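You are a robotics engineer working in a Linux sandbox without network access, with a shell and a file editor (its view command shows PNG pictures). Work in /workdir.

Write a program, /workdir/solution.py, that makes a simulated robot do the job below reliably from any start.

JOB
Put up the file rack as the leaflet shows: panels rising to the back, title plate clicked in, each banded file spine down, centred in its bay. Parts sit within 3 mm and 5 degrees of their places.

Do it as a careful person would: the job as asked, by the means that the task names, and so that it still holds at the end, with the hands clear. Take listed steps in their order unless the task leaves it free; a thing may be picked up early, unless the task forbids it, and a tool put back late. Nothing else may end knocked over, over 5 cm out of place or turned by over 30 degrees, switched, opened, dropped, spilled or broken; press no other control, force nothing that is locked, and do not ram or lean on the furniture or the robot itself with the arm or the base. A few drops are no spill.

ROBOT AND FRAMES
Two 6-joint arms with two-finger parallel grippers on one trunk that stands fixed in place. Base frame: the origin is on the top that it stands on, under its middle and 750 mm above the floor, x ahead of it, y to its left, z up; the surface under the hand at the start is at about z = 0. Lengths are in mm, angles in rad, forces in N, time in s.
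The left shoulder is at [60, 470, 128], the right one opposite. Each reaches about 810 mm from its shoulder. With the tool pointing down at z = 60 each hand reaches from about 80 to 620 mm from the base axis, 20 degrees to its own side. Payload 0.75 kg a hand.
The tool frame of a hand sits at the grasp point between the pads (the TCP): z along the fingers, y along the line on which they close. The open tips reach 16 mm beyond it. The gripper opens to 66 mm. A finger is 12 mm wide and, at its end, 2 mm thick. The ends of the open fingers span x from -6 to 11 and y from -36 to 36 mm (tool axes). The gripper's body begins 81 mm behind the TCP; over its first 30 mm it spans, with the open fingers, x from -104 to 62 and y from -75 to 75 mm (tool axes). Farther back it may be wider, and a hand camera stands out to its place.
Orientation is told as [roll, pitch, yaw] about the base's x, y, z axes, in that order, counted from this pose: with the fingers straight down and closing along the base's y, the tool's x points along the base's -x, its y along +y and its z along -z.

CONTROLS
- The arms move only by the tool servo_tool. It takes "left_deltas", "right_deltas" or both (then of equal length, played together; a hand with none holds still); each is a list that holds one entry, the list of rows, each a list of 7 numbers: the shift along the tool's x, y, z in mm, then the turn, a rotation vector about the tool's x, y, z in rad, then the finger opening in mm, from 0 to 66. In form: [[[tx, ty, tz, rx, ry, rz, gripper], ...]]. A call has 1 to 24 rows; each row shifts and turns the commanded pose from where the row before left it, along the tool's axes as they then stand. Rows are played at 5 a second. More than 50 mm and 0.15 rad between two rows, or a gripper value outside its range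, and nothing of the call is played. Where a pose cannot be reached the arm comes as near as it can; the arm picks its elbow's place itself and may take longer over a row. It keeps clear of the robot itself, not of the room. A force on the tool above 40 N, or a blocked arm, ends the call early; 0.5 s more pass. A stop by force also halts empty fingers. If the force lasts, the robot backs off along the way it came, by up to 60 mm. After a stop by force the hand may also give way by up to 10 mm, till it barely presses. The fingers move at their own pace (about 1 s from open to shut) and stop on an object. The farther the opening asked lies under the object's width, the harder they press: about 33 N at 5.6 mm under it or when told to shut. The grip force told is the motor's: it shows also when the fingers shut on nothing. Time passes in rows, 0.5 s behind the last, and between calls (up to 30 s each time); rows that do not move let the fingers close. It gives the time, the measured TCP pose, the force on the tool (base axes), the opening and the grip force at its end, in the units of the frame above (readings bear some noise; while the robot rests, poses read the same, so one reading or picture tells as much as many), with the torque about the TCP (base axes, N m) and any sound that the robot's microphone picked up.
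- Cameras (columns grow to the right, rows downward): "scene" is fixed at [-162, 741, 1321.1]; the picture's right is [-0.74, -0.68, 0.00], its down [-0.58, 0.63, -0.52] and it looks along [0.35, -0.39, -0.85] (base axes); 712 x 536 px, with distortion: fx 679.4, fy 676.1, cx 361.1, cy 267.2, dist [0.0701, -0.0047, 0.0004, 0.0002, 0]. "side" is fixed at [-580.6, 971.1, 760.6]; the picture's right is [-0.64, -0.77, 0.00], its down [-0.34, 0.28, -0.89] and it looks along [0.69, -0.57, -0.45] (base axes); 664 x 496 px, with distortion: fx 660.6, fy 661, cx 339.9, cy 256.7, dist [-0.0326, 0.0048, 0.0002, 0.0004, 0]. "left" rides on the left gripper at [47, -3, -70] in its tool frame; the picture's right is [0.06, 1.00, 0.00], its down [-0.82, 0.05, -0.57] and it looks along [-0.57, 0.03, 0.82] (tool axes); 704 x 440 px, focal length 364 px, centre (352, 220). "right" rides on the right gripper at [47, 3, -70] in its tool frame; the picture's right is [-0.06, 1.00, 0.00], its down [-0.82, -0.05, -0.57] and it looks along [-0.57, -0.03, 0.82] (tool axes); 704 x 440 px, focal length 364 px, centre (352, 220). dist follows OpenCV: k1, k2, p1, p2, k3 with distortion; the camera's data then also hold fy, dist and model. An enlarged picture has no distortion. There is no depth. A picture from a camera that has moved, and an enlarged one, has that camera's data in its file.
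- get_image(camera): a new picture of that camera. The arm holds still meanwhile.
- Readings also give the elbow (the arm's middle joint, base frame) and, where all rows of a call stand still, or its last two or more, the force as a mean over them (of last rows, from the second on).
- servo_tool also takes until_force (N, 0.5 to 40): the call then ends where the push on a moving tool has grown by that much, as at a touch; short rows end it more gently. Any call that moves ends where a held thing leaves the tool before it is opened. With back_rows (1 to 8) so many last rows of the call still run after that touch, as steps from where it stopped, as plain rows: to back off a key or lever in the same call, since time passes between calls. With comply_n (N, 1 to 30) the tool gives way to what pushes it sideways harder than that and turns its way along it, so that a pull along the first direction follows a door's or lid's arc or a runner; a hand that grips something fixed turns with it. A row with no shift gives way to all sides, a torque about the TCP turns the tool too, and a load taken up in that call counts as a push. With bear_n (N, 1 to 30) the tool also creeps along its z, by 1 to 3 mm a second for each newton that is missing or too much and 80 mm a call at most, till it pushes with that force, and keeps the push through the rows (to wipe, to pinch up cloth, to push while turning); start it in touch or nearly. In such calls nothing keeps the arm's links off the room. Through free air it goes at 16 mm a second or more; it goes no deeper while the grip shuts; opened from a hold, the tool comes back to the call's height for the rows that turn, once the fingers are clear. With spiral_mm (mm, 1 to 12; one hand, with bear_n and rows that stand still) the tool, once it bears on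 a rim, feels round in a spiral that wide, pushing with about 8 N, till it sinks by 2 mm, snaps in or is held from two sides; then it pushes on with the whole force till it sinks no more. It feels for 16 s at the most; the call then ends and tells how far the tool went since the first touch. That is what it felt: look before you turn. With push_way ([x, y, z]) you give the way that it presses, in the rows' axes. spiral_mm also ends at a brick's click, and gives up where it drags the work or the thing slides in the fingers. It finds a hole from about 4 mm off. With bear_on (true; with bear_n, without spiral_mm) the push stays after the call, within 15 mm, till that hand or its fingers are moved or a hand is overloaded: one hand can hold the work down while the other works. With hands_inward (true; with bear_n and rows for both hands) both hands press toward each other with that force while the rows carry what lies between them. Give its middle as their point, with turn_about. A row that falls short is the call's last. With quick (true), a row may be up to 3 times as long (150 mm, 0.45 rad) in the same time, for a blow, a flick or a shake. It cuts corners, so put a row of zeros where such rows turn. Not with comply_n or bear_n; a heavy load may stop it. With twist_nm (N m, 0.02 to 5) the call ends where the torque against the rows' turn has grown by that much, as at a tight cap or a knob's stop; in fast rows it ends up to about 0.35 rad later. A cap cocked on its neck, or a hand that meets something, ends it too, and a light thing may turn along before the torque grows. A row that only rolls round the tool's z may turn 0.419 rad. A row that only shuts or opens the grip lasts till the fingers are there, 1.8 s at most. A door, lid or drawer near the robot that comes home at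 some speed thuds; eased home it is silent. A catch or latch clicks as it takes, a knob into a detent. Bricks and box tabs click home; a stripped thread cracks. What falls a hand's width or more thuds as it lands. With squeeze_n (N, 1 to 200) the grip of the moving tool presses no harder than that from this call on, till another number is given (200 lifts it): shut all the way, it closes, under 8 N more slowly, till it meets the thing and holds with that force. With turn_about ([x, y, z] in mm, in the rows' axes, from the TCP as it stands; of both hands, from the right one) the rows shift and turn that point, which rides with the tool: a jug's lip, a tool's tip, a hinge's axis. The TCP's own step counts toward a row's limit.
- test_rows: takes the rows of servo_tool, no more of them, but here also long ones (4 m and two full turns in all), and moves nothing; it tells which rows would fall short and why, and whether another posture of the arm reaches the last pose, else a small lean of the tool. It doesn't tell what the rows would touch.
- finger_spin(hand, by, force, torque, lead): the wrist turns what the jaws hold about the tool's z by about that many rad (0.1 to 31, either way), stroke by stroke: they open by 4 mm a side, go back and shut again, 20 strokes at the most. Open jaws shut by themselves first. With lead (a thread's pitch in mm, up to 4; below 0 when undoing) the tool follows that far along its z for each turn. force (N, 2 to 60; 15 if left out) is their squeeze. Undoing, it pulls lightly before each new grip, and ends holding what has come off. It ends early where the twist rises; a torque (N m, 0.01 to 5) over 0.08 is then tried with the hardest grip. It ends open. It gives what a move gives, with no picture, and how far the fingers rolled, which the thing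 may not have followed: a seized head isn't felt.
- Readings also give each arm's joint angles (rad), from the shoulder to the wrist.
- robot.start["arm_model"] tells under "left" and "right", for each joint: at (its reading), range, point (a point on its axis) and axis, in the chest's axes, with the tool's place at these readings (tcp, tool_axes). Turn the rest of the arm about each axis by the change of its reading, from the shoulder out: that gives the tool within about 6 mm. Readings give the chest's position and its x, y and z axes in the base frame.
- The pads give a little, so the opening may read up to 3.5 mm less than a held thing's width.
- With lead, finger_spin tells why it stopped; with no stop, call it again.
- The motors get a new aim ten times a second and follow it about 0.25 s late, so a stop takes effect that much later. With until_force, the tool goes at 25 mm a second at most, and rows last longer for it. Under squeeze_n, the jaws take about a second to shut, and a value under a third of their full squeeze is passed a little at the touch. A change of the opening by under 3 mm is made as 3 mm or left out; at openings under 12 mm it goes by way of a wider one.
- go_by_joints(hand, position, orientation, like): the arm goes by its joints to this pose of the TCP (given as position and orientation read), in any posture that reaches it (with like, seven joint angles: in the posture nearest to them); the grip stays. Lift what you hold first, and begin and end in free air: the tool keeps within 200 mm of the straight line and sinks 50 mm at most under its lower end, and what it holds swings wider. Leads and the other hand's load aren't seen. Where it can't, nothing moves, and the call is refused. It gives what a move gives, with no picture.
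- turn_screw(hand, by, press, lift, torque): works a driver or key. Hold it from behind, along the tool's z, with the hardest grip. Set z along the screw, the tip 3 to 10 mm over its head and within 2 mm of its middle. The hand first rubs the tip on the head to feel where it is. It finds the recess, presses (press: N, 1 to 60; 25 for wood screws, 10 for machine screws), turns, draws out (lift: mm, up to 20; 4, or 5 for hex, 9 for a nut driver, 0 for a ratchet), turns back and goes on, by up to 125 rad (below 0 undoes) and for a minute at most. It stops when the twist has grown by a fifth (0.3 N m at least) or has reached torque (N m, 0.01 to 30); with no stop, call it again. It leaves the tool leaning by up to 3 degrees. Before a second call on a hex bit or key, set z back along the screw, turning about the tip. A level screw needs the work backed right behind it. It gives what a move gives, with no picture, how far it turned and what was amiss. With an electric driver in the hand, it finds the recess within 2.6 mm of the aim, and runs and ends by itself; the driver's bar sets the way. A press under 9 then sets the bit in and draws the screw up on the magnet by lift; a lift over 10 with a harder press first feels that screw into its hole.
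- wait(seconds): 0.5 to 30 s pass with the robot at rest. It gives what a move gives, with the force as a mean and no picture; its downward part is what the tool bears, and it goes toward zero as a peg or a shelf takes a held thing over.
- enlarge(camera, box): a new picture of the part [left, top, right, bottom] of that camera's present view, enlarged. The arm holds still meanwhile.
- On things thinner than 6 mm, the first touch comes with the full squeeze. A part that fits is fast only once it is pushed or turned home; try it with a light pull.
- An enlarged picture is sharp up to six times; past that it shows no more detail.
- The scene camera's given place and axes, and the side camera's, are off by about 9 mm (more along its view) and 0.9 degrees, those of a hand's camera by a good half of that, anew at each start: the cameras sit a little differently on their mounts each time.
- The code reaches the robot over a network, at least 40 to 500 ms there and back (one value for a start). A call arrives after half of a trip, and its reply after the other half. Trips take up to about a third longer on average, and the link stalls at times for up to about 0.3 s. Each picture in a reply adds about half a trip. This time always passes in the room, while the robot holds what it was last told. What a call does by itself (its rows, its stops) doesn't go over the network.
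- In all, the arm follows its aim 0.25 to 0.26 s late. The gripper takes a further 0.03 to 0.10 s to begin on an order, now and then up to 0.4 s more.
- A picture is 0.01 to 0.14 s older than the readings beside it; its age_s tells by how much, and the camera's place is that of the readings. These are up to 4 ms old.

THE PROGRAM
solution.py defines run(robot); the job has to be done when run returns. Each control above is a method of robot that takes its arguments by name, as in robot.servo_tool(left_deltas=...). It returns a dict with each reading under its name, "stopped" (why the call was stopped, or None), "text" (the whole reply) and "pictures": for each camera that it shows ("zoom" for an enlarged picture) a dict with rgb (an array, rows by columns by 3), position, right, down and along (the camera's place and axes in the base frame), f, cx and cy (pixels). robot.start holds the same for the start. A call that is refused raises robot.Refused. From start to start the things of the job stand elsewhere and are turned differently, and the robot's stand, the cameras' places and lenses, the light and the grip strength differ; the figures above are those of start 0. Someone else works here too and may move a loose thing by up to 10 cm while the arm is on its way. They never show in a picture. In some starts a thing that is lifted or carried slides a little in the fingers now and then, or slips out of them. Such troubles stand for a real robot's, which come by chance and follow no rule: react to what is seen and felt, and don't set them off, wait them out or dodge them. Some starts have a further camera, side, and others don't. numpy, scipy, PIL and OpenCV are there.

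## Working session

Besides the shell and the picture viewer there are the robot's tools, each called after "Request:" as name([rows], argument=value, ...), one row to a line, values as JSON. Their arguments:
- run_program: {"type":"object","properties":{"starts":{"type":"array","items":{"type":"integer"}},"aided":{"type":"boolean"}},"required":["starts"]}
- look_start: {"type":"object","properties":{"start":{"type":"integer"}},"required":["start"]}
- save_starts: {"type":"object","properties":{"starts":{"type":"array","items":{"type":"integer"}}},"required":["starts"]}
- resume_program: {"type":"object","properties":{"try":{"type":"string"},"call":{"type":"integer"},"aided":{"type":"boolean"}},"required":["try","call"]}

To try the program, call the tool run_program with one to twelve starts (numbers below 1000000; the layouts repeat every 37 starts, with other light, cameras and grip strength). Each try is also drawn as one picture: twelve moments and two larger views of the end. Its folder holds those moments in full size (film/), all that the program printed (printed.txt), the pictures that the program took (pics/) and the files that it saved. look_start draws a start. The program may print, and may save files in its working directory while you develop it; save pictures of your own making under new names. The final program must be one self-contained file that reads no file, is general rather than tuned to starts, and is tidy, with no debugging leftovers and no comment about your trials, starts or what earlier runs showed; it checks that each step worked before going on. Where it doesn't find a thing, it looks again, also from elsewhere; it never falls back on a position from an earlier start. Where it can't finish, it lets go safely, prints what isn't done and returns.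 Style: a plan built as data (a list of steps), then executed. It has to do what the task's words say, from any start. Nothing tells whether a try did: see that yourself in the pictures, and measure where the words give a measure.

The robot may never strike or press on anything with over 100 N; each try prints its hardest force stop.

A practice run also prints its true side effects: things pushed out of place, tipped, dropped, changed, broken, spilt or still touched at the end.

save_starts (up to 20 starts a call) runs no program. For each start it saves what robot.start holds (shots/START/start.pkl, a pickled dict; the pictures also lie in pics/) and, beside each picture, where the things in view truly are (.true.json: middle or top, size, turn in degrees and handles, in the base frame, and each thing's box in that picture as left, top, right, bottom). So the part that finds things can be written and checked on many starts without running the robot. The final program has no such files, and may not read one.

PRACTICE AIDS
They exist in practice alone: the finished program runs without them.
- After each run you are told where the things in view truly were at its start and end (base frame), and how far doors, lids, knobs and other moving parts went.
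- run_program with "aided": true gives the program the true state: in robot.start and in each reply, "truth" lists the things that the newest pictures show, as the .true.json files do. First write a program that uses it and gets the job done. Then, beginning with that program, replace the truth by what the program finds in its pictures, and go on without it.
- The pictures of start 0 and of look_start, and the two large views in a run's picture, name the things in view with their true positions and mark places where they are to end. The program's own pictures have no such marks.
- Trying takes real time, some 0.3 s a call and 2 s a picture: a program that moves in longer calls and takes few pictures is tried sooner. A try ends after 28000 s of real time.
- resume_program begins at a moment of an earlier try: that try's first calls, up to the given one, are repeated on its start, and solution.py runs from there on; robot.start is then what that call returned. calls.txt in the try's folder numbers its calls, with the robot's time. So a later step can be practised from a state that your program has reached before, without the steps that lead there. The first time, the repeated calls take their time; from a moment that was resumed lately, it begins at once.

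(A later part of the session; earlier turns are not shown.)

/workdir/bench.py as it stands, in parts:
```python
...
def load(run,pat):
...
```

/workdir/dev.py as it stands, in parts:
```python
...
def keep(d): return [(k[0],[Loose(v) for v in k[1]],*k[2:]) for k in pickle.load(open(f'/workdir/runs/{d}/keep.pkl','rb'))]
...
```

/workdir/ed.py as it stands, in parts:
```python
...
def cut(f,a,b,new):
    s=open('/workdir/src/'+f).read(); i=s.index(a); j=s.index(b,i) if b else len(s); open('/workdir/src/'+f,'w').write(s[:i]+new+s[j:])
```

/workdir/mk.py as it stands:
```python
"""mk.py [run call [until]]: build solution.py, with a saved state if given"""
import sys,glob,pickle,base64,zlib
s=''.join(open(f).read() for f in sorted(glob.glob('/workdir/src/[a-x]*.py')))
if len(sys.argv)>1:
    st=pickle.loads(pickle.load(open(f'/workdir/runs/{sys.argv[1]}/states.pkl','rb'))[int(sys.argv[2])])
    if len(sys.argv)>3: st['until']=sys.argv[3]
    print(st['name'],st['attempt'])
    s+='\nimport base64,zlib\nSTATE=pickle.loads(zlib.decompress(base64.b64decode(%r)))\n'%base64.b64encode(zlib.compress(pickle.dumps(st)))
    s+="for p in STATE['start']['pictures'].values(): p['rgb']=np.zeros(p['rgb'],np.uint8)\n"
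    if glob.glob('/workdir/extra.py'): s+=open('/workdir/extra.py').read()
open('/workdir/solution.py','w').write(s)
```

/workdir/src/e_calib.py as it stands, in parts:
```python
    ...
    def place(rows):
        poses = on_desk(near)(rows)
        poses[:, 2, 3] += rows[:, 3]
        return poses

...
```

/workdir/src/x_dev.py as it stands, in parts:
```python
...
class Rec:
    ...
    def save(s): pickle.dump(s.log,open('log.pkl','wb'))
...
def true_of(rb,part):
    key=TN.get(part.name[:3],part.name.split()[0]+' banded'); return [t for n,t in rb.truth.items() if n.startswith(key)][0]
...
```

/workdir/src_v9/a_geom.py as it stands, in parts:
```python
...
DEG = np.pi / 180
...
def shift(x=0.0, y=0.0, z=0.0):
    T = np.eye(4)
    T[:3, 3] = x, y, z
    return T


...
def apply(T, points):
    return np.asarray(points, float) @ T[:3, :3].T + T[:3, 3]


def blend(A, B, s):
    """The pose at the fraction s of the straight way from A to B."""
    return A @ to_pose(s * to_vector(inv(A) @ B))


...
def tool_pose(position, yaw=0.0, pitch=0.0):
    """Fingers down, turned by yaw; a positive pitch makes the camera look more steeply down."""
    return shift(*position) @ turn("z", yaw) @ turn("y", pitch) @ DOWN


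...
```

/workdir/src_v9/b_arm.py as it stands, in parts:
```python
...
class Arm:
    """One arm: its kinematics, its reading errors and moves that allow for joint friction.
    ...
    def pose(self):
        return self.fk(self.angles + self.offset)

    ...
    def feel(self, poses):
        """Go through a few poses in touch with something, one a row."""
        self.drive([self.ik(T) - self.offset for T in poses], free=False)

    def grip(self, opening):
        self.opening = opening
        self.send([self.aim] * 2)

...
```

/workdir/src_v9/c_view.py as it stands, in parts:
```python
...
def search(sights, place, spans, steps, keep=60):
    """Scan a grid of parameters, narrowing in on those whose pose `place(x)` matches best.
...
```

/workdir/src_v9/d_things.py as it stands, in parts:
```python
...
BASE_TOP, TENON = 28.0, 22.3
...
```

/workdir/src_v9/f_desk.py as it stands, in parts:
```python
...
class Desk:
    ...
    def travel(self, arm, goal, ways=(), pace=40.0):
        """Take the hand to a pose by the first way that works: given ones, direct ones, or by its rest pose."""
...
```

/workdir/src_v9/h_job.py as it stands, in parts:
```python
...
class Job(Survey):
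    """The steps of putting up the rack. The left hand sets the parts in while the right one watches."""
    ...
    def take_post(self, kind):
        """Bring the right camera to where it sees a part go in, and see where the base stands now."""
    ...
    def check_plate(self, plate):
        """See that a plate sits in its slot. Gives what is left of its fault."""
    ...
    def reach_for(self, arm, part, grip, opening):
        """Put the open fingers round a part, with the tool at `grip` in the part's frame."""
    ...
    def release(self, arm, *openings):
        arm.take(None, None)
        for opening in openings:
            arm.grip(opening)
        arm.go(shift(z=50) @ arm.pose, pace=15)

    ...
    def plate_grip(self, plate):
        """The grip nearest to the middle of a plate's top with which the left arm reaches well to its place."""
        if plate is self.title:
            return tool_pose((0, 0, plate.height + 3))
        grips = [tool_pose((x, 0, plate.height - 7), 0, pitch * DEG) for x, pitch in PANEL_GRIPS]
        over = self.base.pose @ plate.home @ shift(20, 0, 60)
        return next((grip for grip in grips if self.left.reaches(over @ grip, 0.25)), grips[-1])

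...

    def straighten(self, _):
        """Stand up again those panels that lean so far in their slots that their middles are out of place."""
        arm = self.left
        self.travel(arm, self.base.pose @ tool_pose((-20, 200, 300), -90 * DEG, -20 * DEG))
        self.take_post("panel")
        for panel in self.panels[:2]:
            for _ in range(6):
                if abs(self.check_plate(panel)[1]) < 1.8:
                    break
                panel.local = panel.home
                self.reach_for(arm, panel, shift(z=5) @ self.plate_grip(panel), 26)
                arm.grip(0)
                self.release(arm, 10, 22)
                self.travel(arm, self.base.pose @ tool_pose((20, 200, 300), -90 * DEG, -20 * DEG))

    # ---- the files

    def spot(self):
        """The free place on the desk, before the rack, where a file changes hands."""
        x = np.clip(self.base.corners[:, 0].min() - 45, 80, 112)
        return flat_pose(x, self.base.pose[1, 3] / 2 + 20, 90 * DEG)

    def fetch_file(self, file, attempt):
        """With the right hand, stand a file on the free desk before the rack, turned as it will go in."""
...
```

View /workdir/m.png

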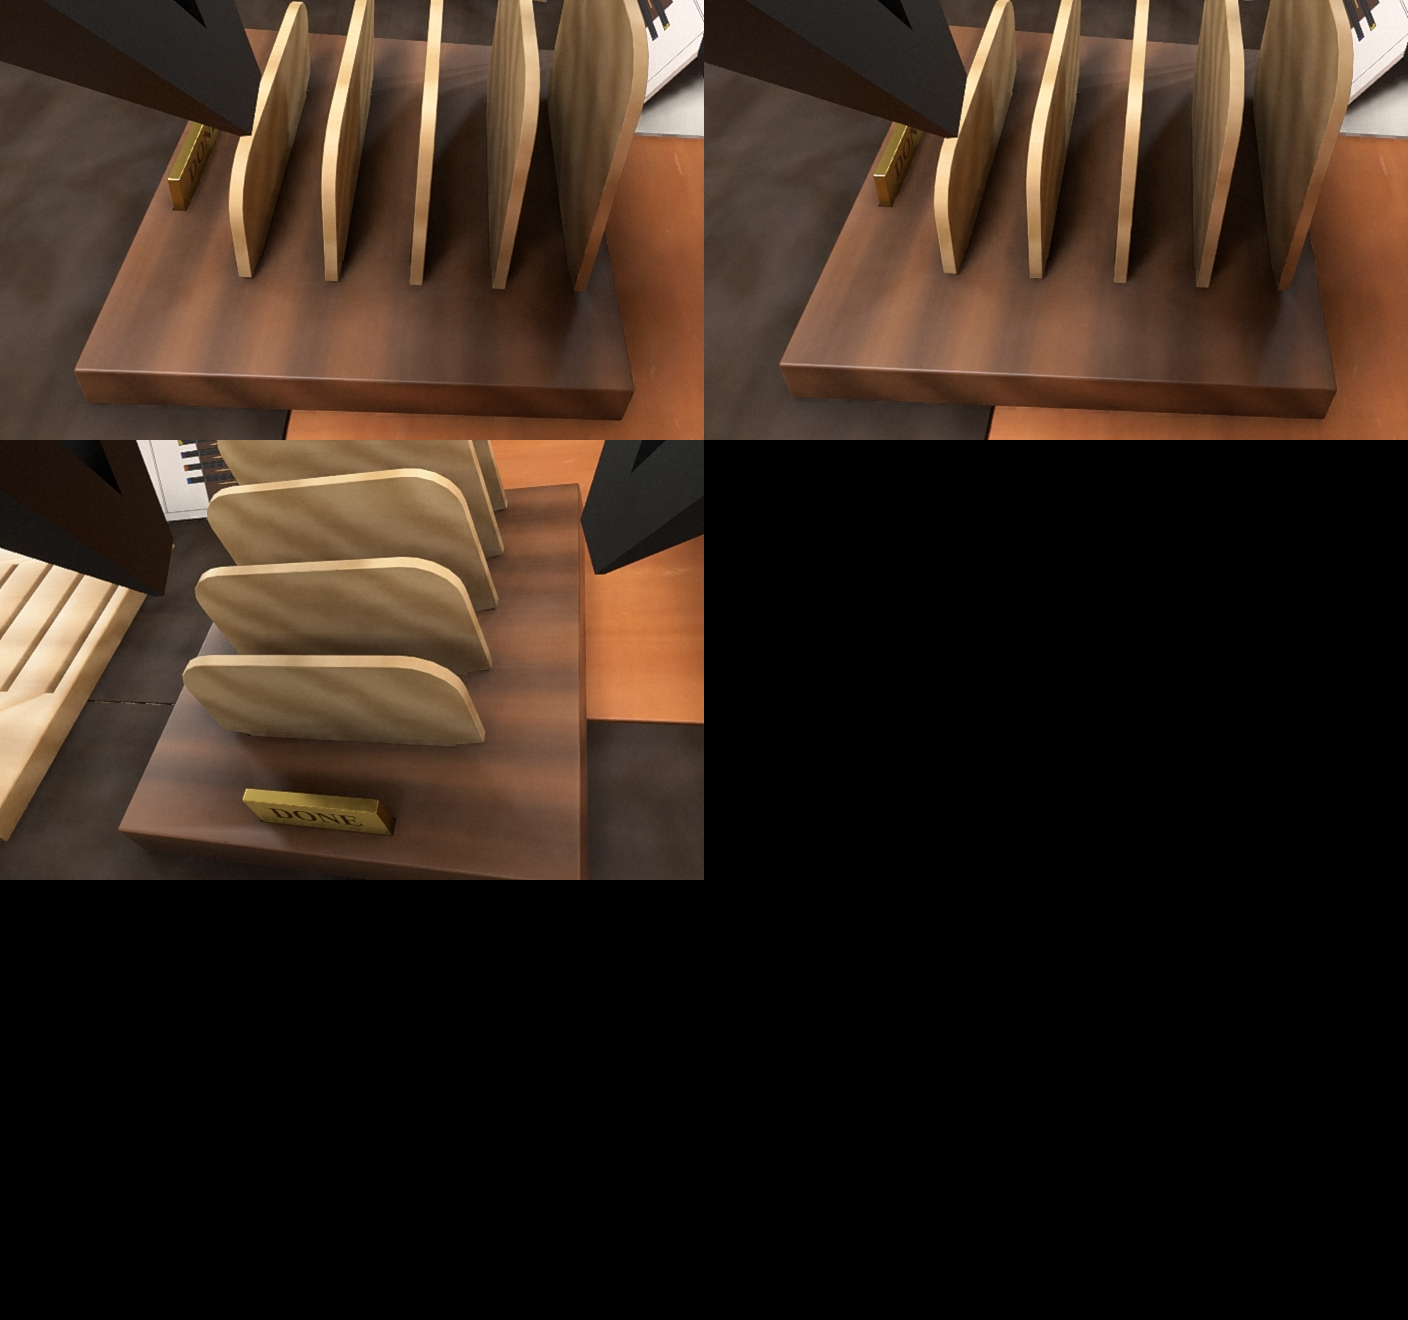

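```bash
cd /workdir && ls runs/031_start232/pics | grep png | awk -F_ '$1>325 && $1<440' | tr '\n' ' '; python - <<'E'
import pickle,numpy as np
K=pickle.load(open('runs/031_start232/keep.pkl','rb'))
for i,(tag,views,name,poses) in enumerate(K):
    if name.startswith('yellow') or name.startswith('slot'): print(i,tag,name,len(views))
E
grep -l 'lean 33000' runs/*/dev.txt runs/*/printed.txt
```

```text
329_right.png 354_left.png 363_right.png 369_zoom.png 370_zoom.png 372_zoom.png 373_zoom.png 376_zoom.png 377_zoom.png 379_zoom.png 380_zoom.png 388_zoom.png 389_zoom.png 391_zoom.png 392_zoom.png 397_zoom.png 398_zoom.png 400_zoom.png 401_zoom.png 406_zoom.png 407_zoom.png 409_zoom.png 410_zoom.png 415_right.png 436_left.png 1 found yellow file 5
40 hover [0.91 0.73 0.84] yellow file 1
41 hover [0.91] yellow file 1
43 watch yellow file 4
44 watch yellow file 4
45 watch yellow file 4
46 watch yellow file 4
47 watch yellow file 4
runs/024_start48/dev.txt
```

```bash
cd /workdir && python - <<'E'
from PIL import Image
import glob
fs=[glob.glob(f'runs/031_start232/pics/{n}_*.png')[0] for n in (363,373,377,389)]
W=Image.new('RGB',(704*2,440*2))
for k,f in enumerate(fs): W.paste(Image.open(f).rotate(180).resize((704,440)),(704*(k%2),440*(k//2)))
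W.save('m.png')
E
sed -n '/== put in the yellow/,/== fetch the purple/p' runs/024_start48/dev.txt | cut -c1-170
```

```text
== put in the yellow file 0 282 499.4 55
  hover [1.] yellow sh 0.00/1.00 err [ 3.  -0.4  0.1] t0
  post base sh 0.97/0.97 err [-1.4  0. ]
  watch yellow sh 0.96/1.00 err [ 0.1 -0.6  2.5] t1 fault [140.11   1.23 170.96] [0.21 0.06 0.62]
  watch yellow sh 0.96/0.90 err [-0.8  0.2  1.2] t0 fault [ 8.83  0.9  16.7 ] [ 0.28 -0.07 -0.28]
    down [0.03 0.59 2.52] [-0.33  0.48  0.09]
  watch yellow sh 0.98/0.73 err [ 5.9 -2.5 -0.5] t0 lean 30000 fault [-1.87 -5.88  0.01] [0.34 0.   0.93]
    down [ 0.89 -0.87  0.5 ] [-0.18  0.33  0.06]
  watch yellow sh 0.94/0.75 err [ 4.2 -1.6 -1.5] t1 lean 33000 fault [ 2.   -0.22  0.02] [ 0.49  0.   -0.22]
    down [-1.03 -1.24  0.35] [-0.38  0.57 -0.09]
  watch yellow sh 0.96/0.74 err [ 4.4 -2.6 -1.5] t2 lean 33000 fault [-0.95 -1.43  0.01] [0.19 0.   0.36]
    down [-1.23 -1.11 -0.36] [-0.43  0.53  0.14]
  watch yellow sh 0.96/0.74 err [ 2.8 -3.9 -1.5] t2 lean 33000 fault [-1.36  0.23 -0.01] [-0.11 -0.    0.5 ]
  watch yellow sh 0.94/0.64 err [-7.9 -3.1 -0.5] t5 lean 33000 fault [-1.42 -3.11  0.02] [-0.02 -0.   -0.98]
Could not put in the yellow file: the yellow file does not stand in the middle of its bay.
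== put in the yellow file 1 337 643.5 59
  post base sh 0.96/0.96 err [-3.1  0.2]
  watch yellow sh 0.94/0.73 err [-11.8  -6.8   6.6] t5 fault [-5.23  0.73  7.07] [ 1.07 -1.19 -0.33]
Could not put in the yellow file: the yellow file is not between the fingers.
== put in the yellow file 2 358 681.5 60
  post base sh 0.96/0.96 err [-3.   0.2]
  watch yellow sh 1.00/0.74 err [ 4.7  1.2 -1. ] t0 fault [ 0.79  1.33 -0.48] [-0.15  0.63  0.15]
  post base sh 0.96/0.96 err [-2.9 -0. ]
  watch yellow sh 0.98/0.77 err [1.6 0.7 0.3] t1 fault [ 1.05  1.43 14.81] [ 1.25 -0.29  0.57]
    down [-0.06  0.59  0.42] [-0.11  0.25  0.31]
  watch yellow sh 0.98/0.82 err [ 1.9  1.  -0.5] t1 lean 33000 fault [0.55 0.08 0.02] [0.16 0.   0.66]
  watch yellow sh 0.98/0.67 err [ 2.7  0.8 -0.5] t0 lean 33000 fault [ 0.38 -1.66  0.02] [0.33 0.   0.14]
  shut yellow err [ 2.7  0.8 -0.5] t0 lean 33000
== fetch the purple file 0 388 720.9 63
```

View /workdir/m.png

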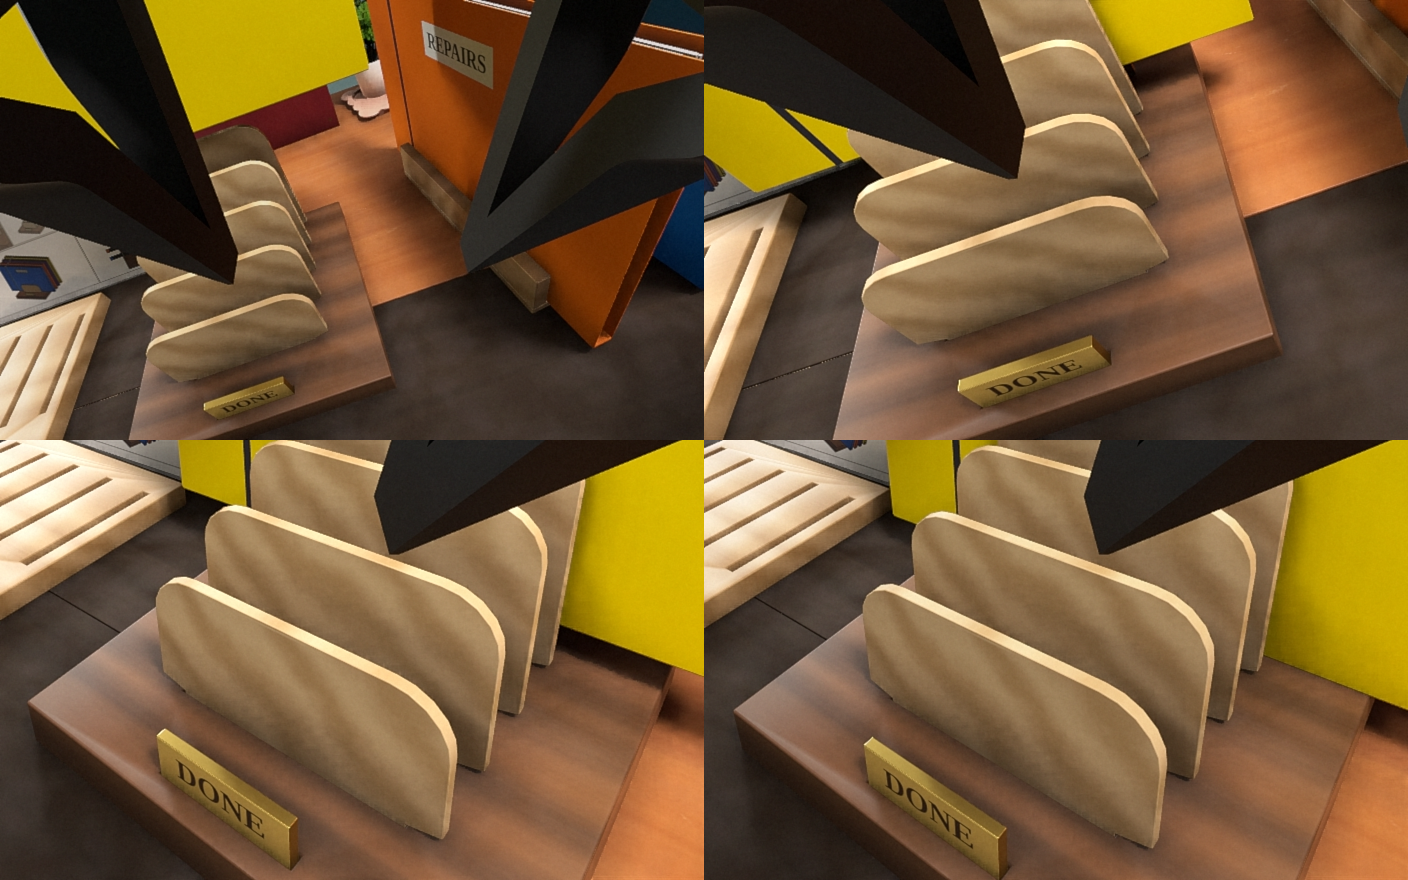

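```bash
cd /workdir && cat > extra.py <<'E'
_send=Arm.send
def send(self,aims,**o):
    _send(self,aims,**o)
    if self.side=='left' and self.load:
        rb=self.robot; rb.get_image(camera='scene'); t=rb.truth
        f=[v for n,v in t.items() if n.startswith('yellow')][0]; p=[v for n,v in t.items() if n.startswith('tallest')][0]
        print('SS',len(aims),'file',f['centre'],f['yaw'],f['tilt'],'thought',apply(self.load.pose,(0,0,117.5)).round(1),'foot',self.load.pose[:3,3].round(1),'panel',p['centre'],p['tilt'])
Arm.send=send
E
python mk.py 031_start232 303 "fetch the purple file"
```

```text
put in the yellow file 0
```

Request:
resume_program(try="031_start232", call=303, aided=true)

```text
start 232: the program ran to its end; ended at 855 s after 95 calls; force stops 0; side effects: none; picture: runs/032_start232/film.png
truly, at the start (base frame, mm): slotted rack base middle [321.0, 205.0, 14.0], turned -90.0 degrees; lowest rack panel middle [345.0, 486.0, 50.0], turned -90.0 degrees; low rack panel middle [345.0, 618.0, 60.0], turned -90.0 degrees; medium rack panel middle [345.0, 442.0, 70.0], turned -90.0 degrees; tall rack panel middle [345.0, 574.0, 80.0], turned -90.0 degrees; tallest rack panel middle [345.0, 536.0, 90.0], turned -90.0 degrees; blue banded file middle [374.0, -165.0, 126.0], turned -81.0 degrees; orange banded file middle [358.0, -58.0, 126.0], turned -81.0 degrees; purple banded file middle [382.0, -219.0, 126.0], turned -81.0 degrees; yellow banded file middle [366.0, -112.0, 126.0], turned -81.0 degrees; title plate middle [220.0, 530.0, 25.0], turned -90.0 degrees; dusting cloth middle [333.0, -418.0, 83.0], its own corners [[461.0, -401.0, 75.0], [450.0, -387.0, 80.0], [452.0, -384.0, 86.0], [452.0, -410.0, 91.0]],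 27% lying open; panel holder middle [315.0, 530.0, 10.0], turned -90.0 degrees; black-spined folder cover middle [411.0, -442.0, 63.0], turned to -0.0 degrees (shut 0.0, open 182.0); sky-blue folder cover middle [433.0, -441.0, 71.0], turned to -0.0 degrees (shut 0.0, open 182.0); video adapter box flap middle [319.0, -672.0, 118.0], turned to 0.0 degrees (shut 0.0, open 165.0)
truly, at the end (base frame, mm): slotted rack base middle [321.0, 205.0, 14.0], turned -90.0 degrees; lowest rack panel middle [261.0, 204.0, 53.0], turned -180.0 degrees; low rack panel middle [301.0, 205.0, 63.0], turned -180.0 degrees; medium rack panel middle [341.0, 205.0, 73.0], turned -180.0 degrees; tall rack panel middle [381.0, 205.0, 83.0], turned -180.0 degrees; tallest rack panel middle [425.0, 206.0, 93.0], turned -180.0 degrees; blue banded file middle [374.0, -165.0, 126.0], turned -81.0 degrees; orange banded file middle [358.0, -58.0, 126.0], turned -81.0 degrees; purple banded file middle [382.0, -219.0, 126.0], turned -81.0 degrees; yellow banded file middle [401.0, 205.0, 146.0], turned 0.0 degrees; title plate middle [217.0, 205.0, 33.0], turned -90.0 degrees; document envelope middle [694.0, 167.0, 186.0], turned -88.0 degrees; document envelope middle [718.0, 167.0, 181.0], turned -88.0 degrees; document envelope middle [743.0, 168.0, 183.0], turned -88.0 degrees; magazine file middle [734.0, 168.0, 193.0], turned -88.0 degrees; file rack leaflet middle [557.0, 485.0, 133.0], turned -89.0 degrees
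truly, parts that move: black-spined folder cover turns from 0 (shut) to 182 (open) degrees: -0 at the start, -0 to -0 on the way, -0 at the end; sky-blue folder cover turns from 0 (shut) to 182 (open) degrees: -0 at the start, -0 to -0 on the way, -0 at the end; video adapter box flap turns from 0 (shut) to 165 (open) degrees: 0 at the start, 0 to 0 on the way, 0 at the end; stationery drawer slides from 0 (shut) to 270 (open) mm: 0 at the start, 0 to 0 on the way, 0 at the end
The rack is put up.
```

```bash
cd /workdir && cut -c1-170 runs/032_start232/dev.txt | head -24
```

```text
== put in the yellow file 0 303 694.9 1
  hover [1.] yellow sh 0.00/1.00 err [ 3.   4.7 -1.8] t0
SS 7 file [111.0, 125.0, 137.0] 0.0 1 thought [110.2 131.8 135.6] foot [109.9 133.1  18.1] panel [421.0, 206.0, 93.0] 0
SS 15 file [151.0, 143.0, 338.0] 0.0 1 thought [148.9 148.7 337. ] foot [148.9 149.7 219.5] panel [421.0, 206.0, 93.0] 0
SS 15 file [399.0, 197.0, 314.0] 1.0 1 thought [397.2 206.8 313.1] foot [396.  207.2 195.6] panel [421.0, 206.0, 93.0] 0
  post base sh 0.87/0.87 err [-2.2  0.2]
SS 7 file [402.0, 194.0, 301.0] 1.0 1 thought [400.9 203.5 301. ] foot [399.1 203.5 183.5] panel [421.0, 206.0, 93.0] 0
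SS 5 file [402.0, 195.0, 304.0] 0.0 0 thought [400.6 204.8 303.6] foot [400.5 204.7 186.1] panel [421.0, 206.0, 93.0] 0
SS 4 file [400.0, 196.0, 303.0] 0.0 0 thought [398.6 205.6 302.7] foot [398.1 205.8 185.2] panel [421.0, 206.0, 93.0] 0
SS 4 file [401.0, 196.0, 308.0] 1.0 0 thought [399.3 206.4 307.8] foot [399.8 206.4 190.3] panel [421.0, 206.0, 93.0] 0
SS 4 file [400.0, 196.0, 304.0] 0.0 0 thought [398.7 205.9 303.6] foot [398.4 205.9 186.1] panel [421.0, 206.0, 93.0] 0
SS 15 file [400.0, 217.0, 185.0] 0.0 0 thought [399.1 226.7 185.2] foot [398.6 227.   67.7] panel [421.0, 206.0, 93.0] 0
  watch yellow sh 0.95/0.96 err [ 1.9  1.4 -0.7] t0 fault [12.76 -0.01 39.78] [ 0.47 -0.09  0.24]
SS 10 file [399.0, 203.0, 150.0] 0.0 0 thought [399.  205.3 150.5] foot [399.5 205.4  33. ] panel [421.0, 206.0, 93.0] 0
SS 4 file [401.0, 204.0, 150.0] 0.0 0 thought [400.  207.1 149.8] foot [400.2 207.5  32.3] panel [421.0, 206.0, 93.0] 0
SS 3 file [400.0, 203.0, 151.0] 0.0 0 thought [400.1 205.3 151.2] foot [400.4 204.9  33.7] panel [421.0, 206.0, 93.0] 0
SS 3 file [400.0, 204.0, 149.0] 0.0 0 thought [399.2 207.  149.2] foot [398.8 207.1  31.7] panel [421.0, 206.0, 93.0] 0
SS 3 file [401.0, 204.0, 151.0] 0.0 0 thought [400.6 206.9 151.1] foot [400.9 207.1  33.6] panel [421.0, 206.0, 93.0] 0
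SS 7 file [401.0, 203.0, 146.0] 0.0 0 thought [401.1 204.6 145.5] foot [402.1 203.3  28. ] panel [425.0, 206.0, 93.0] 3
    down [-2.04 -1.31 -0.04] [-0.46  0.65  0.23] [0. 0.]
  watch yellow sh 1.00/0.98 err [ 0.1  0.1 -0.5] t0 lean 30000 fault [-2.53  0.93  0.04] [-0.11  0.02  0.07]
SS 5 file [402.0, 206.0, 153.0] 0.0 0 thought [398.9 206.7 152.8] foot [399.1 206.5  35.3] panel [425.0, 206.0, 93.0] 3
SS 4 file [402.0, 207.0, 151.0] 0.0 0 thought [399.5 208.2 151.4] foot [399.4 208.1  33.9] panel [425.0, 206.0, 93.0] 3
SS 3 file [403.0, 207.0, 151.0] 0.0 0 thought [399.7 207.8 150.9] foot [400.  207.5  33.4] panel [425.0, 206.0, 93.0] 3
```

```bash
cd /workdir && cat >> extra.py <<'E'
_go=Arm.go
def go(self,*poses,pace=40.,within=None,free=True,**o):
    if not free and self.side=='left':
        a=self.pose
        for s in np.arange(1,10)/9:
            self.feel([blend(a,poses[-1],s)]*2); print('   F',self.force)
        raise SystemError
    _go(self,*poses,pace=pace,within=within,free=free,**o)
Arm.go=go
E
python mk.py 031_start232 303 "fetch the purple file"
```

```text
put in the yellow file 0
```

Request:
resume_program(try="031_start232", call=303, aided=true)

```text
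start 232: the program ran to its end; ended at 801 s after 65 calls; force stops 0; side effects: rack yellow is still touched; picture: runs/033_start232/film.png
truly, at the start (base frame, mm): slotted rack base middle [321.0, 205.0, 14.0], turned -90.0 degrees; lowest rack panel middle [345.0, 486.0, 50.0], turned -90.0 degrees; low rack panel middle [345.0, 618.0, 60.0], turned -90.0 degrees; medium rack panel middle [345.0, 442.0, 70.0], turned -90.0 degrees; tall rack panel middle [345.0, 574.0, 80.0], turned -90.0 degrees; tallest rack panel middle [345.0, 536.0, 90.0], turned -90.0 degrees; blue banded file middle [374.0, -165.0, 126.0], turned -81.0 degrees; orange banded file middle [358.0, -58.0, 126.0], turned -81.0 degrees; purple banded file middle [382.0, -219.0, 126.0], turned -81.0 degrees; yellow banded file middle [366.0, -112.0, 126.0], turned -81.0 degrees; title plate middle [220.0, 530.0, 25.0], turned -90.0 degrees; dusting cloth middle [333.0, -418.0, 83.0], its own corners [[461.0, -401.0, 75.0], [450.0, -387.0, 80.0], [452.0, -384.0, 86.0], [452.0, -410.0, 91.0]], 27% lying open; panel holder middle [315.0, 530.0, 10.0], turned -90.0 degrees; black-spined folder cover middle [411.0, -442.0, 63.0], turned to -0.0 degrees (shut 0.0, open 182.0); sky-blue folder cover middle [433.0, -441.0, 71.0], turned to -0.0 degrees (shut 0.0, open 182.0); video adapter box flap middle [319.0, -672.0, 118.0], turned to 0.0 degrees (shut 0.0, open 165.0)
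truly, at the end (base frame, mm): slotted rack base middle [321.0, 205.0, 14.0], turned -90.0 degrees; lowest rack panel middle [261.0, 204.0, 53.0], turned -180.0 degrees; low rack panel middle [301.0, 205.0, 63.0], turned -180.0 degrees; medium rack panel middle [341.0, 205.0, 73.0], turned -180.0 degrees; tall rack panel middle [381.0, 205.0, 83.0], turned -180.0 degrees; tallest rack panel middle [425.0, 206.0, 93.0], turned -180.0 degrees; blue banded file middle [374.0, -165.0, 126.0], turned -81.0 degrees; orange banded file middle [358.0, -58.0, 126.0], turned -81.0 degrees; purple banded file middle [382.0, -219.0, 126.0], turned -81.0 degrees; yellow banded file middle [403.0, 205.0, 146.0], turned 0.0 degrees; title plate middle [217.0, 205.0, 33.0], turned -90.0 degrees; document envelope middle [694.0, 167.0, 186.0], turned -88.0 degrees; document envelope middle [718.0, 167.0, 181.0], turned -88.0 degrees; magazine file middle [734.0, 168.0, 193.0], turned -88.0 degrees; document envelope middle [743.0, 168.0, 183.0], turned -88.0 degrees; file rack leaflet middle [557.0, 485.0, 133.0], turned -89.0 degrees
truly, parts that move: black-spined folder cover turns from 0 (shut) to 182 (open) degrees: -0 at the start, -0 to -0 on the way, -0 at the end; sky-blue folder cover turns from 0 (shut) to 182 (open) degrees: -0 at the start, -0 to -0 on the way, -0 at the end; video adapter box flap turns from 0 (shut) to 165 (open) degrees: 0 at the start, 0 to 0 on the way, 0 at the end
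Could not: CRASH
```

```bash
cd /workdir && cut -c1-170 runs/033_start232/dev.txt | sed -n '12,40p'
```

```text
SS 7 file [400.0, 204.0, 166.0] 0.0 0 thought [398.4 205.2 165.8] foot [399.2 205.   48.3] panel [421.0, 206.0, 93.0] 0
  watch yellow sh 0.98/0.96 err [-1.   1.   0.4] t0 fault [-1.76  3.04 18.92] [ 0.05  0.12 -0.34]
SS 7 file [402.0, 207.0, 152.0] 0.0 0 thought [398.3 208.5 150.5] foot [397.8 208.6  33. ] panel [421.0, 206.0, 93.0] 0
SS 3 file [403.0, 205.0, 152.0] 0.0 1 thought [399.1 207.1 150.4] foot [399.5 207.1  32.9] panel [421.0, 206.0, 93.0] 0
SS 3 file [403.0, 205.0, 153.0] 0.0 0 thought [398.7 206.5 151.5] foot [398.8 206.5  34. ] panel [421.0, 206.0, 93.0] 0
SS 3 file [403.0, 205.0, 153.0] 0.0 0 thought [399.  206.9 151.6] foot [399.  206.9  34.1] panel [421.0, 206.0, 93.0] 0
SS 3 file [403.0, 205.0, 153.0] 0.0 1 thought [399.8 207.3 151.1] foot [400.2 207.1  33.6] panel [421.0, 206.0, 93.0] 0
SS 4 file [404.0, 205.0, 152.0] 0.0 1 thought [400.3 207.3 150.4] foot [400.9 207.1  32.9] panel [421.0, 206.0, 93.0] 0
   F [ 2.3 -1.3 -5.4]
SS 4 file [403.0, 206.0, 150.0] 0.0 1 thought [399.7 207.6 148.9] foot [400.1 207.5  31.4] panel [421.0, 206.0, 93.0] 0
   F [-0.6 -0.3 -5.9]
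SS 4 file [403.0, 206.0, 150.0] 0.0 0 thought [399.  207.7 148.4] foot [399.3 207.7  30.9] panel [421.0, 206.0, 93.0] 0
   F [-1.4  1.1 -7.3]
SS 4 file [403.0, 206.0, 150.0] 0.0 1 thought [399.5 207.5 148.6] foot [400.  207.5  31.1] panel [421.0, 206.0, 93.0] 0
   F [-0.1  0.  -5.3]
SS 4 file [403.0, 206.0, 148.0] 0.0 1 thought [399.4 207.6 146.9] foot [399.9 207.7  29.4] panel [421.0, 206.0, 93.0] 0
   F [ 1.2 -0.4 -5.5]
SS 4 file [404.0, 205.0, 147.0] 0.0 1 thought [400.3 207.5 145.7] foot [401.1 207.3  28.2] panel [421.0, 206.0, 93.0] 0
   F [ 0.   0.2 -5.8]
SS 4 file [403.0, 204.0, 146.0] 0.0 1 thought [399.8 206.2 144.1] foot [400.4 206.   26.6] panel [425.0, 206.0, 93.0] 3
   F [ 3.3 -1.3 -3.3]
SS 4 file [402.0, 205.0, 146.0] 0.0 0 thought [398.9 206.  144.1] foot [399.1 205.4  26.6] panel [425.0, 206.0, 93.0] 3
   F [ 1.  -0.6 -4.4]
SS 4 file [403.0, 205.0, 146.0] 0.0 0 thought [399.4 206.  144. ] foot [399.9 205.3  26.5] panel [425.0, 206.0, 93.0] 3
   F [ 4.5 -2.2  1.6]
Traceback (most recent call last):
  File "solution.py", line 1743, in run
    try: _run(robot)
         ~~~~^^^^^^^
```

```bash
cd /workdir && python - <<'E'
import glob,re
for f in sorted(glob.glob('runs/0[23]*/dev.txt')):
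    step='';leans=[];last=''
    for l in open(f):
        if l.startswith('=='): step=l[3:].replace('put in the ','')[:6]; last=step
        m=re.search(r'lean (\d+)',l)
        if m:
            v=m.group(1).ljust(5,'0')
            if (leans[-1][1] if leans else '00000')!=v: leans.append((step,v))
    if leans: print(f[5:-8],' '.join(a.strip()+':'+b for a,b in leans),'| last',last)
E
```

```text
023_start11 :03000 :00200 :00000 | last 
023_start18 :30000 :00000 | last 
023_start20 :00200 | last 
023_start26 :30000 :00000 :30000 :00000 | last 
024_start38 150 mm:02000 130 mm:00000 | last 90 mm 
024_start48 170 mm:30000 150 mm:33000 130 mm:30000 straig:00000 yellow:30000 yellow:33000 | last clear 
024_start55 170 mm:30000 150 mm:03000 130 mm:00000 | last 90 mm 
024_start57 150 mm:02000 110 mm:02030 90 mm:02000 straig:00000 | last clear 
024_start63 170 mm:20000 150 mm:30000 straig:00000 | last fetch 
025_start38 150 mm:03000 130 mm:00000 | last yellow
025_start48 150 mm:03000 130 mm:03200 title:03000 straig:02000 straig:00000 | last clear 
025_start55 170 mm:20000 150 mm:00000 | last 150 mm
026_start100 130 mm:00300 110 mm:00000 | last clear 
026_start38 170 mm:20000 150 mm:02000 title:00000 | last clear 
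026_start40 150 mm:03000 130 mm:00000 | last clear 
026_start55 150 mm:33000 130 mm:30000 110 mm:30020 | last title 
026_start57 170 mm:10000 150 mm:13000 130 mm:10000 | last title 
026_start63 150 mm:20000 | last 110 mm
028_start101 150 mm:02000 130 mm:03000 straig:00000 | last blue f
028_start102 170 mm:50000 170 mm:30000 150 mm:00000 130 mm:00200 110 mm:00000 | last clear 
028_start103 130 mm:00200 | last clear 
028_start104 170 mm:45000 | last 170 mm
028_start105 170 mm:10000 170 mm:30000 straig:00000 | last blue f
028_start38 170 mm:20000 150 mm:00000 | last clear 
028_start57 170 mm:30000 130 mm:30200 straig:00200 orange:00000 | last clear 
029_start101 150 mm:03000 130 mm:00000 90 mm:00009 90 mm:00000 | last clear 
029_start102 130 mm:00200 | last clear 
029_start104 130 mm:00200 title:00000 | last clear 
029_start105 170 mm:30000 150 mm:00000 | last clear 
029_start110 150 mm:30000 straig:00000 | last clear 
029_start55 170 mm:20000 150 mm:30000 straig:00000 | last clear 
030_start222 150 mm:10000 title:00000 | last clear 
030_start225 170 mm:30000 straig:00000 | last clear 
030_start226 170 mm:10000 straig:20000 purple:00000 | last orange
030_start227 170 mm:30000 130 mm:30200 title:30000 straig:00000 | last clear 
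030_start228 150 mm:02000 straig:00000 | last clear 
030_start230 150 mm:02000 110 mm:02200 title:00200 blue f:00000 | last clear 
031_start226 170 mm:30000 150 mm:02000 130 mm:00200 90 mm:00000 | last clear 
031_start230 150 mm:12000 130 mm:02000 title:00000 | last clear 
031_start232 150 mm:30000 110 mm:30010 90 mm:30000 straig:00000 yellow:30000 | last clear 
031_start234 170 mm:30000 150 mm:00000 | last clear 
031_start235 150 mm:33000 130 mm:30300 110 mm:30000 straig:00000 | last clear 
031_start236 170 mm:30000 150 mm:00000 | last clear 
032_start232 yellow:30000 | last yellow
```

```bash
cd /workdir && python - <<'E'
from ed import *
cut('h_job.py','    def straighten(self','    # ---- the files','''    def tap_base(self):
        """Press lightly on a free corner of the base: a panel that only balances tips over at that."""
        top = self.base.pose @ tool_pose((-95, 100, BASE_TOP + 16), -90 * DEG, -20 * DEG)
        self.travel(self.left, shift(z=25) @ top)
        self.left.go(shift(z=5) @ top, pace=10, within=1.5)
        self.left.go(shift(z=-6) @ top, pace=8, free=False)
        print('    tap', (self.left.pose - top)[:3, 3], self.left.force)  # DEV
        self.release(self.left)

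    def straighten(self, _):
        """Stand up again those panels that lean so far in their slots that their middles are out of place."""
        arm = self.left
        self.take_post("panel")
        for _ in range(8):
            self.travel(arm, self.base.pose @ tool_pose((20, 200, 300), -90 * DEG, -20 * DEG))
            leaning = [panel for panel in self.panels[:2] if abs(self.check_plate(panel)[1]) > 1.8]
            if not leaning:
                return
            for panel in leaning:
                panel.local = panel.home
                self.reach_for(arm, panel, shift(z=5) @ self.plate_grip(panel), 26)
                arm.grip(0)
                self.release(arm, 10, 22)
            self.tap_base()

''')
E
cat > extra.py <<'E'
def LEANS(J,tag):
    rb=J.robot; rb.get_image(camera='scene'); print('LL',tag,[(true_of(rb,p)['centre'][0],true_of(rb,p)['tilt']) for p in J.panels[:3]])
def straighten(self,_):
    arm=self.left; self.take_post('panel')
    for k in range(8):
        self.travel(arm, self.base.pose @ tool_pose((20, 200, 300), -90 * DEG, -20 * DEG))
        for panel in self.panels[:2]:
            panel.local=panel.home
            self.reach_for(arm, panel, shift(z=5) @ self.plate_grip(panel), 26)
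            arm.grip(0)
            self.release(arm, 10, 22)
            LEANS(self,'pinched')
        for j in range(3):
            self.tap_base(); LEANS(self,'   tapped')
Job.straighten=straighten
E
python mk.py 031_start232 248 "fetch the yellow file"
```

```text
straighten the panels 0
```

Request:
resume_program(try="031_start232", call=248, aided=true)

```text
start 232: the program ran to its end; ended at 831 s after 134 calls; force stops 4, the hardest at 54 N; side effects: none; picture: runs/034_start232/film.png
truly, at the start (base frame, mm): slotted rack base middle [321.0, 205.0, 14.0], turned -90.0 degrees; lowest rack panel middle [345.0, 486.0, 50.0], turned -90.0 degrees; low rack panel middle [345.0, 618.0, 60.0], turned -90.0 degrees; medium rack panel middle [345.0, 442.0, 70.0], turned -90.0 degrees; tall rack panel middle [345.0, 574.0, 80.0], turned -90.0 degrees; tallest rack panel middle [345.0, 536.0, 90.0], turned -90.0 degrees; blue banded file middle [374.0, -165.0, 126.0], turned -81.0 degrees; orange banded file middle [358.0, -58.0, 126.0], turned -81.0 degrees; purple banded file middle [382.0, -219.0, 126.0], turned -81.0 degrees; yellow banded file middle [366.0, -112.0, 126.0], turned -81.0 degrees; title plate middle [220.0, 530.0, 25.0], turned -90.0 degrees; dusting cloth middle [333.0, -418.0, 83.0], its own corners [[461.0, -401.0, 75.0], [450.0, -387.0, 80.0], [452.0, -384.0, 86.0], [452.0, -410.0, 91.0]], 27% lying open; panel holder middle [315.0, 530.0, 10.0], turned -90.0 degrees; black-spined folder cover middle [411.0, -442.0, 63.0], turned to -0.0 degrees (shut 0.0, open 182.0); sky-blue folder cover middle [433.0, -441.0, 71.0], turned to -0.0 degrees (shut 0.0, open 182.0); video adapter box flap middle [319.0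, -672.0, 118.0], turned to 0.0 degrees (shut 0.0, open 165.0)
truly, at the end (base frame, mm): slotted rack base middle [321.0, 205.0, 14.0], turned -90.0 degrees; lowest rack panel middle [261.0, 204.0, 53.0], turned -180.0 degrees; low rack panel middle [301.0, 205.0, 63.0], turned -180.0 degrees; medium rack panel middle [341.0, 205.0, 73.0], turned -180.0 degrees; tall rack panel middle [381.0, 205.0, 83.0], turned -180.0 degrees; tallest rack panel middle [421.0, 206.0, 93.0], turned -180.0 degrees; blue banded file middle [374.0, -165.0, 126.0], turned -81.0 degrees; orange banded file middle [358.0, -58.0, 126.0], turned -81.0 degrees; purple banded file middle [382.0, -219.0, 126.0], turned -81.0 degrees; yellow banded file middle [366.0, -112.0, 126.0], turned -81.0 degrees; title plate middle [217.0, 205.0, 33.0], turned -90.0 degrees; dusting cloth middle [333.0, -418.0, 83.0], its own corners [[461.0, -401.0, 75.0], [450.0, -387.0, 80.0], [452.0, -384.0, 86.0], [452.0, -410.0, 91.0]], 27% lying open; black-spined folder cover middle [411.0, -442.0, 63.0], turned to -0.0 degrees (shut 0.0, open 182.0); sky-blue folder cover middle [433.0, -441.0, 71.0], turned to -0.0 degrees (shut 0.0, open 182.0); black-spined folder middle [416.0, -429.0, 54.0], turned -98.0 degrees; sky-blue folder middle [439.0, -428.0, 68.0], turned -98.0 degrees
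truly, parts that move: black-spined folder cover turns from 0 (shut) to 182 (open) degrees: -0 at the start, -0 to -0 on the way, -0 at the end; sky-blue folder cover turns from 0 (shut) to 182 (open) degrees: -0 at the start, -0 to -0 on the way, -0 at the end; video adapter box flap turns from 0 (shut) to 165 (open) degrees: 0 at the start, 0 to 0 on the way, 0 at the end; stationery drawer slides from 0 (shut) to 270 (open) mm: 0 at the start, 0 to 0 on the way, 0 at the end
Could not straighten the panels: the left arm was stopped: stopped in row 7 (left hand): the force on the tool passed its limit at
Could not straighten the panels: the left arm was stopped: stopped in row 6 (left hand): the force on the tool passed its limit at
Could not straighten the panels: the left arm was stopped: stopped in row 7 (left hand): the force on the tool passed its limit at
Could not straighten the panels: the left arm was stopped: stopped in row 7 (left hand): the force on the tool passed its limit at
```

```bash
cd /workdir && grep -v '    tap' runs/034_start232/dev.txt | cut -c1-170  | head -50; grep '    tap' runs/034_start232/dev.txt | head -6
```

```text
== straighten the panels 0 248 562.4 1
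  post base sh 0.97/0.97 err [-0.9  0.2]
LL pinched [(425.0, 3), (381.0, 0), (341.0, 0)]
LL pinched [(425.0, 3), (383.0, 2), (341.0, 0)]
   #276 ['stopped in row 7 (left hand): the force on the tool passed its limit at 41 N (the readings are from after the stop); the commanded pose is now the measured one'
Could not straighten the panels: the left arm was stopped: stopped in row 7 (left hand): the force on the tool passed its limit at 41 N (the readings are from after the s
== straighten the panels 1 279 624.3 3
  post base sh 0.99/0.99 err [-1.4 -0.1]
LL pinched [(425.0, 3), (383.0, 2), (341.0, 0)]
LL pinched [(425.0, 3), (384.0, 3), (341.0, 0)]
   #316 ['stopped in row 6 (left hand): the force on the tool passed its limit at 40 N (the readings are from after the stop); the commanded pose is now the measured one'
Could not straighten the panels: the left arm was stopped: stopped in row 6 (left hand): the force on the tool passed its limit at 40 N (the readings are from after the s
== straighten the panels 2 319 701.5 5
  post base sh 1.00/1.00 err [-1.2  0.1]
LL pinched [(419.0, 1), (384.0, 3), (341.0, 0)]
LL pinched [(421.0, 0), (381.0, 0), (341.0, 0)]
   #350 ['stopped in row 7 (left hand): the force on the tool passed its limit at 54 N (the readings are from after the stop); the commanded pose is now the measured one'
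Could not straighten the panels: the left arm was stopped: stopped in row 7 (left hand): the force on the tool passed its limit at 54 N (the readings are from after the s
== straighten the panels 3 353 766.8 7
  post base sh 1.00/1.00 err [-1.   0.2]
LL pinched [(421.0, 0), (381.0, 0), (341.0, 0)]
LL pinched [(421.0, 0), (381.0, 0), (341.0, 0)]
   #376 ['stopped in row 7 (left hand): the force on the tool passed its limit at 40 N (the readings are from after the stop); the commanded pose is now the measured one'
Could not straighten the panels: the left arm was stopped: stopped in row 7 (left hand): the force on the tool passed its limit at 40 N (the readings are from after the s
Not done: straighten the panels
    tap [ 2.74 -3.47  2.62] [-7.5 11.8 31.9]
LL    tapped [(425.0, 3), (384.0, 3), (341.0, 0)]
    tap [ 2.68 -2.01  2.61] [-5.7 10.7 31.3]
LL    tapped [(425.0, 3), (384.0, 3), (341.0, 0)]
    tap [ 2.58 -1.7   2.48] [-4.9  8.6 30.2]
LL    tapped [(421.0, 0), (381.0, 0), (341.0, 0)]
```

```bash
cd /workdir && python - <<'E'
from ed import *
cut('h_job.py','    def tap_base(self','    # ---- the files','''    def tap_base(self):
        """Touch a free corner of the base: a panel that only balances tips over at that."""
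        arm, top = self.left, self.base.pose @ tool_pose((-95, 100, BASE_TOP + 16), -90 * DEG, -20 * DEG)
        self.travel(arm, shift(z=25) @ top)
        arm.go(shift(z=9) @ top, pace=10, within=1.5)
        for height in range(6, -9, -2):
            arm.go(shift(z=height) @ top, pace=6, free=False)
            if (arm.pose - top)[2, 3] > height + 2:
                break
        print('    tap', (self.left.pose - top)[:3, 3], self.left.force)  # DEV
        self.release(arm)

    def stand_up(self, panel):
        """Pinch the top of a panel in its slot, bring it upright under the right camera's eye, and let go."""
        arm, panel.local = self.left, panel.home
        self.reach_for(arm, panel, shift(z=5) @ self.plate_grip(panel), 26)
        arm.grip(0)
        for _ in range(4):
            lean = self.check_plate(panel)[3] * panel.height
            if abs(lean) < 1.2:
                break
            arm.go(shift(*lean * panel.pose[:3, 1]) @ arm.pose, pace=6, free=False)
        self.release(arm, 10, 22)

    def straighten(self, _):
        """Stand up again those panels that lean so far in their slots that their middles are out of place."""
        self.take_post("panel")
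        for _ in range(6):
            self.tap_base()
            self.travel(self.left, self.base.pose @ tool_pose((20, 200, 300), -90 * DEG, -20 * DEG))
            leaning = [panel for panel in self.panels[:2] if abs(self.check_plate(panel)[1]) > 1.8]
            for panel in leaning:
                self.stand_up(panel)
            if not leaning:
                break

''')
E
cat > extra.py <<'E'
def LEANS(J,tag):
    rb=J.robot; rb.get_image(camera='scene'); print('LL',tag,[(true_of(rb,p)['centre'][0],true_of(rb,p)['tilt']) for p in J.panels[:3]])
def straighten(self,_):
    arm=self.left; self.take_post('panel')
    for k in range(6):
        self.travel(arm, self.base.pose @ tool_pose((20, 200, 300), -90 * DEG, -20 * DEG))
        for panel in self.panels[:2]:
            self.stand_up(panel)
            LEANS(self,'pinched')
        for j in range(2):
            self.tap_base(); LEANS(self,'   tapped')
Job.straighten=straighten
E
python mk.py 031_start232 248 "fetch the yellow file"
```

```text
straighten the panels 0
```

Request:
resume_program(try="031_start232", call=248, aided=true)

```text
start 232: the program ran to its end; ended at 1222 s after 330 calls; force stops 0; side effects: none; picture: runs/035_start232/film.png
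truly, at the start (base frame, mm): slotted rack base middle [321.0, 205.0, 14.0], turned -90.0 degrees; lowest rack panel middle [345.0, 486.0, 50.0], turned -90.0 degrees; low rack panel middle [345.0, 618.0, 60.0], turned -90.0 degrees; medium rack panel middle [345.0, 442.0, 70.0], turned -90.0 degrees; tall rack panel middle [345.0, 574.0, 80.0], turned -90.0 degrees; tallest rack panel middle [345.0, 536.0, 90.0], turned -90.0 degrees; blue banded file middle [374.0, -165.0, 126.0], turned -81.0 degrees; orange banded file middle [358.0, -58.0, 126.0], turned -81.0 degrees; purple banded file middle [382.0, -219.0, 126.0], turned -81.0 degrees; yellow banded file middle [366.0, -112.0, 126.0], turned -81.0 degrees; title plate middle [220.0, 530.0, 25.0], turned -90.0 degrees; dusting cloth middle [333.0, -418.0, 83.0], its own corners [[461.0, -401.0, 75.0], [450.0, -387.0, 80.0], [452.0, -384.0, 86.0], [452.0, -410.0, 91.0]], 27% lying open; panel holder middle [315.0, 530.0, 10.0], turned -90.0 degrees; black-spined folder cover middle [411.0, -442.0, 63.0], turned to -0.0 degrees (shut 0.0, open 182.0); sky-blue folder cover middle [433.0, -441.0, 71.0], turned to -0.0 degrees (shut 0.0, open 182.0); video adapter box flap middle [319.0, -672.0, 118.0], turned to 0.0 degrees (shut 0.0, open 165.0)
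truly, at the end (base frame, mm): slotted rack base middle [321.0, 205.0, 14.0], turned -90.0 degrees; lowest rack panel middle [261.0, 204.0, 53.0], turned -180.0 degrees; low rack panel middle [301.0, 204.0, 63.0], turned -180.0 degrees; medium rack panel middle [341.0, 205.0, 73.0], turned -180.0 degrees; tall rack panel middle [381.0, 206.0, 83.0], turned -180.0 degrees; tallest rack panel middle [421.0, 205.0, 93.0], turned -180.0 degrees; blue banded file middle [374.0, -165.0, 126.0], turned -81.0 degrees; orange banded file middle [358.0, -58.0, 126.0], turned -81.0 degrees; purple banded file middle [382.0, -219.0, 126.0], turned -81.0 degrees; yellow banded file middle [366.0, -112.0, 126.0], turned -81.0 degrees; title plate middle [217.0, 205.0, 33.0], turned -90.0 degrees; panel holder middle [315.0, 530.0, 10.0], turned -90.0 degrees; stationery drawer middle [64.0, 450.0, -113.0], slid to 0.0 (shut 0.0, open 270.0); file rack leaflet middle [557.0, 485.0, 133.0], turned -89.0 degrees; folder stand middle [370.0, -139.0, 25.0], turned -81.0 degrees
truly, parts that move: black-spined folder cover turns from 0 (shut) to 182 (open) degrees: -0 at the start, -0 to -0 on the way, -0 at the end; sky-blue folder cover turns from 0 (shut) to 182 (open) degrees: -0 at the start, -0 to -0 on the way, -0 at the end; video adapter box flap turns from 0 (shut) to 165 (open) degrees: 0 at the start, 0 to 0 on the way, 0 at the end; stationery drawer slides from 0 (shut) to 270 (open) mm: 0 at the start, 0 to 0 on the way, 0 at the end
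The rack is put up.
```

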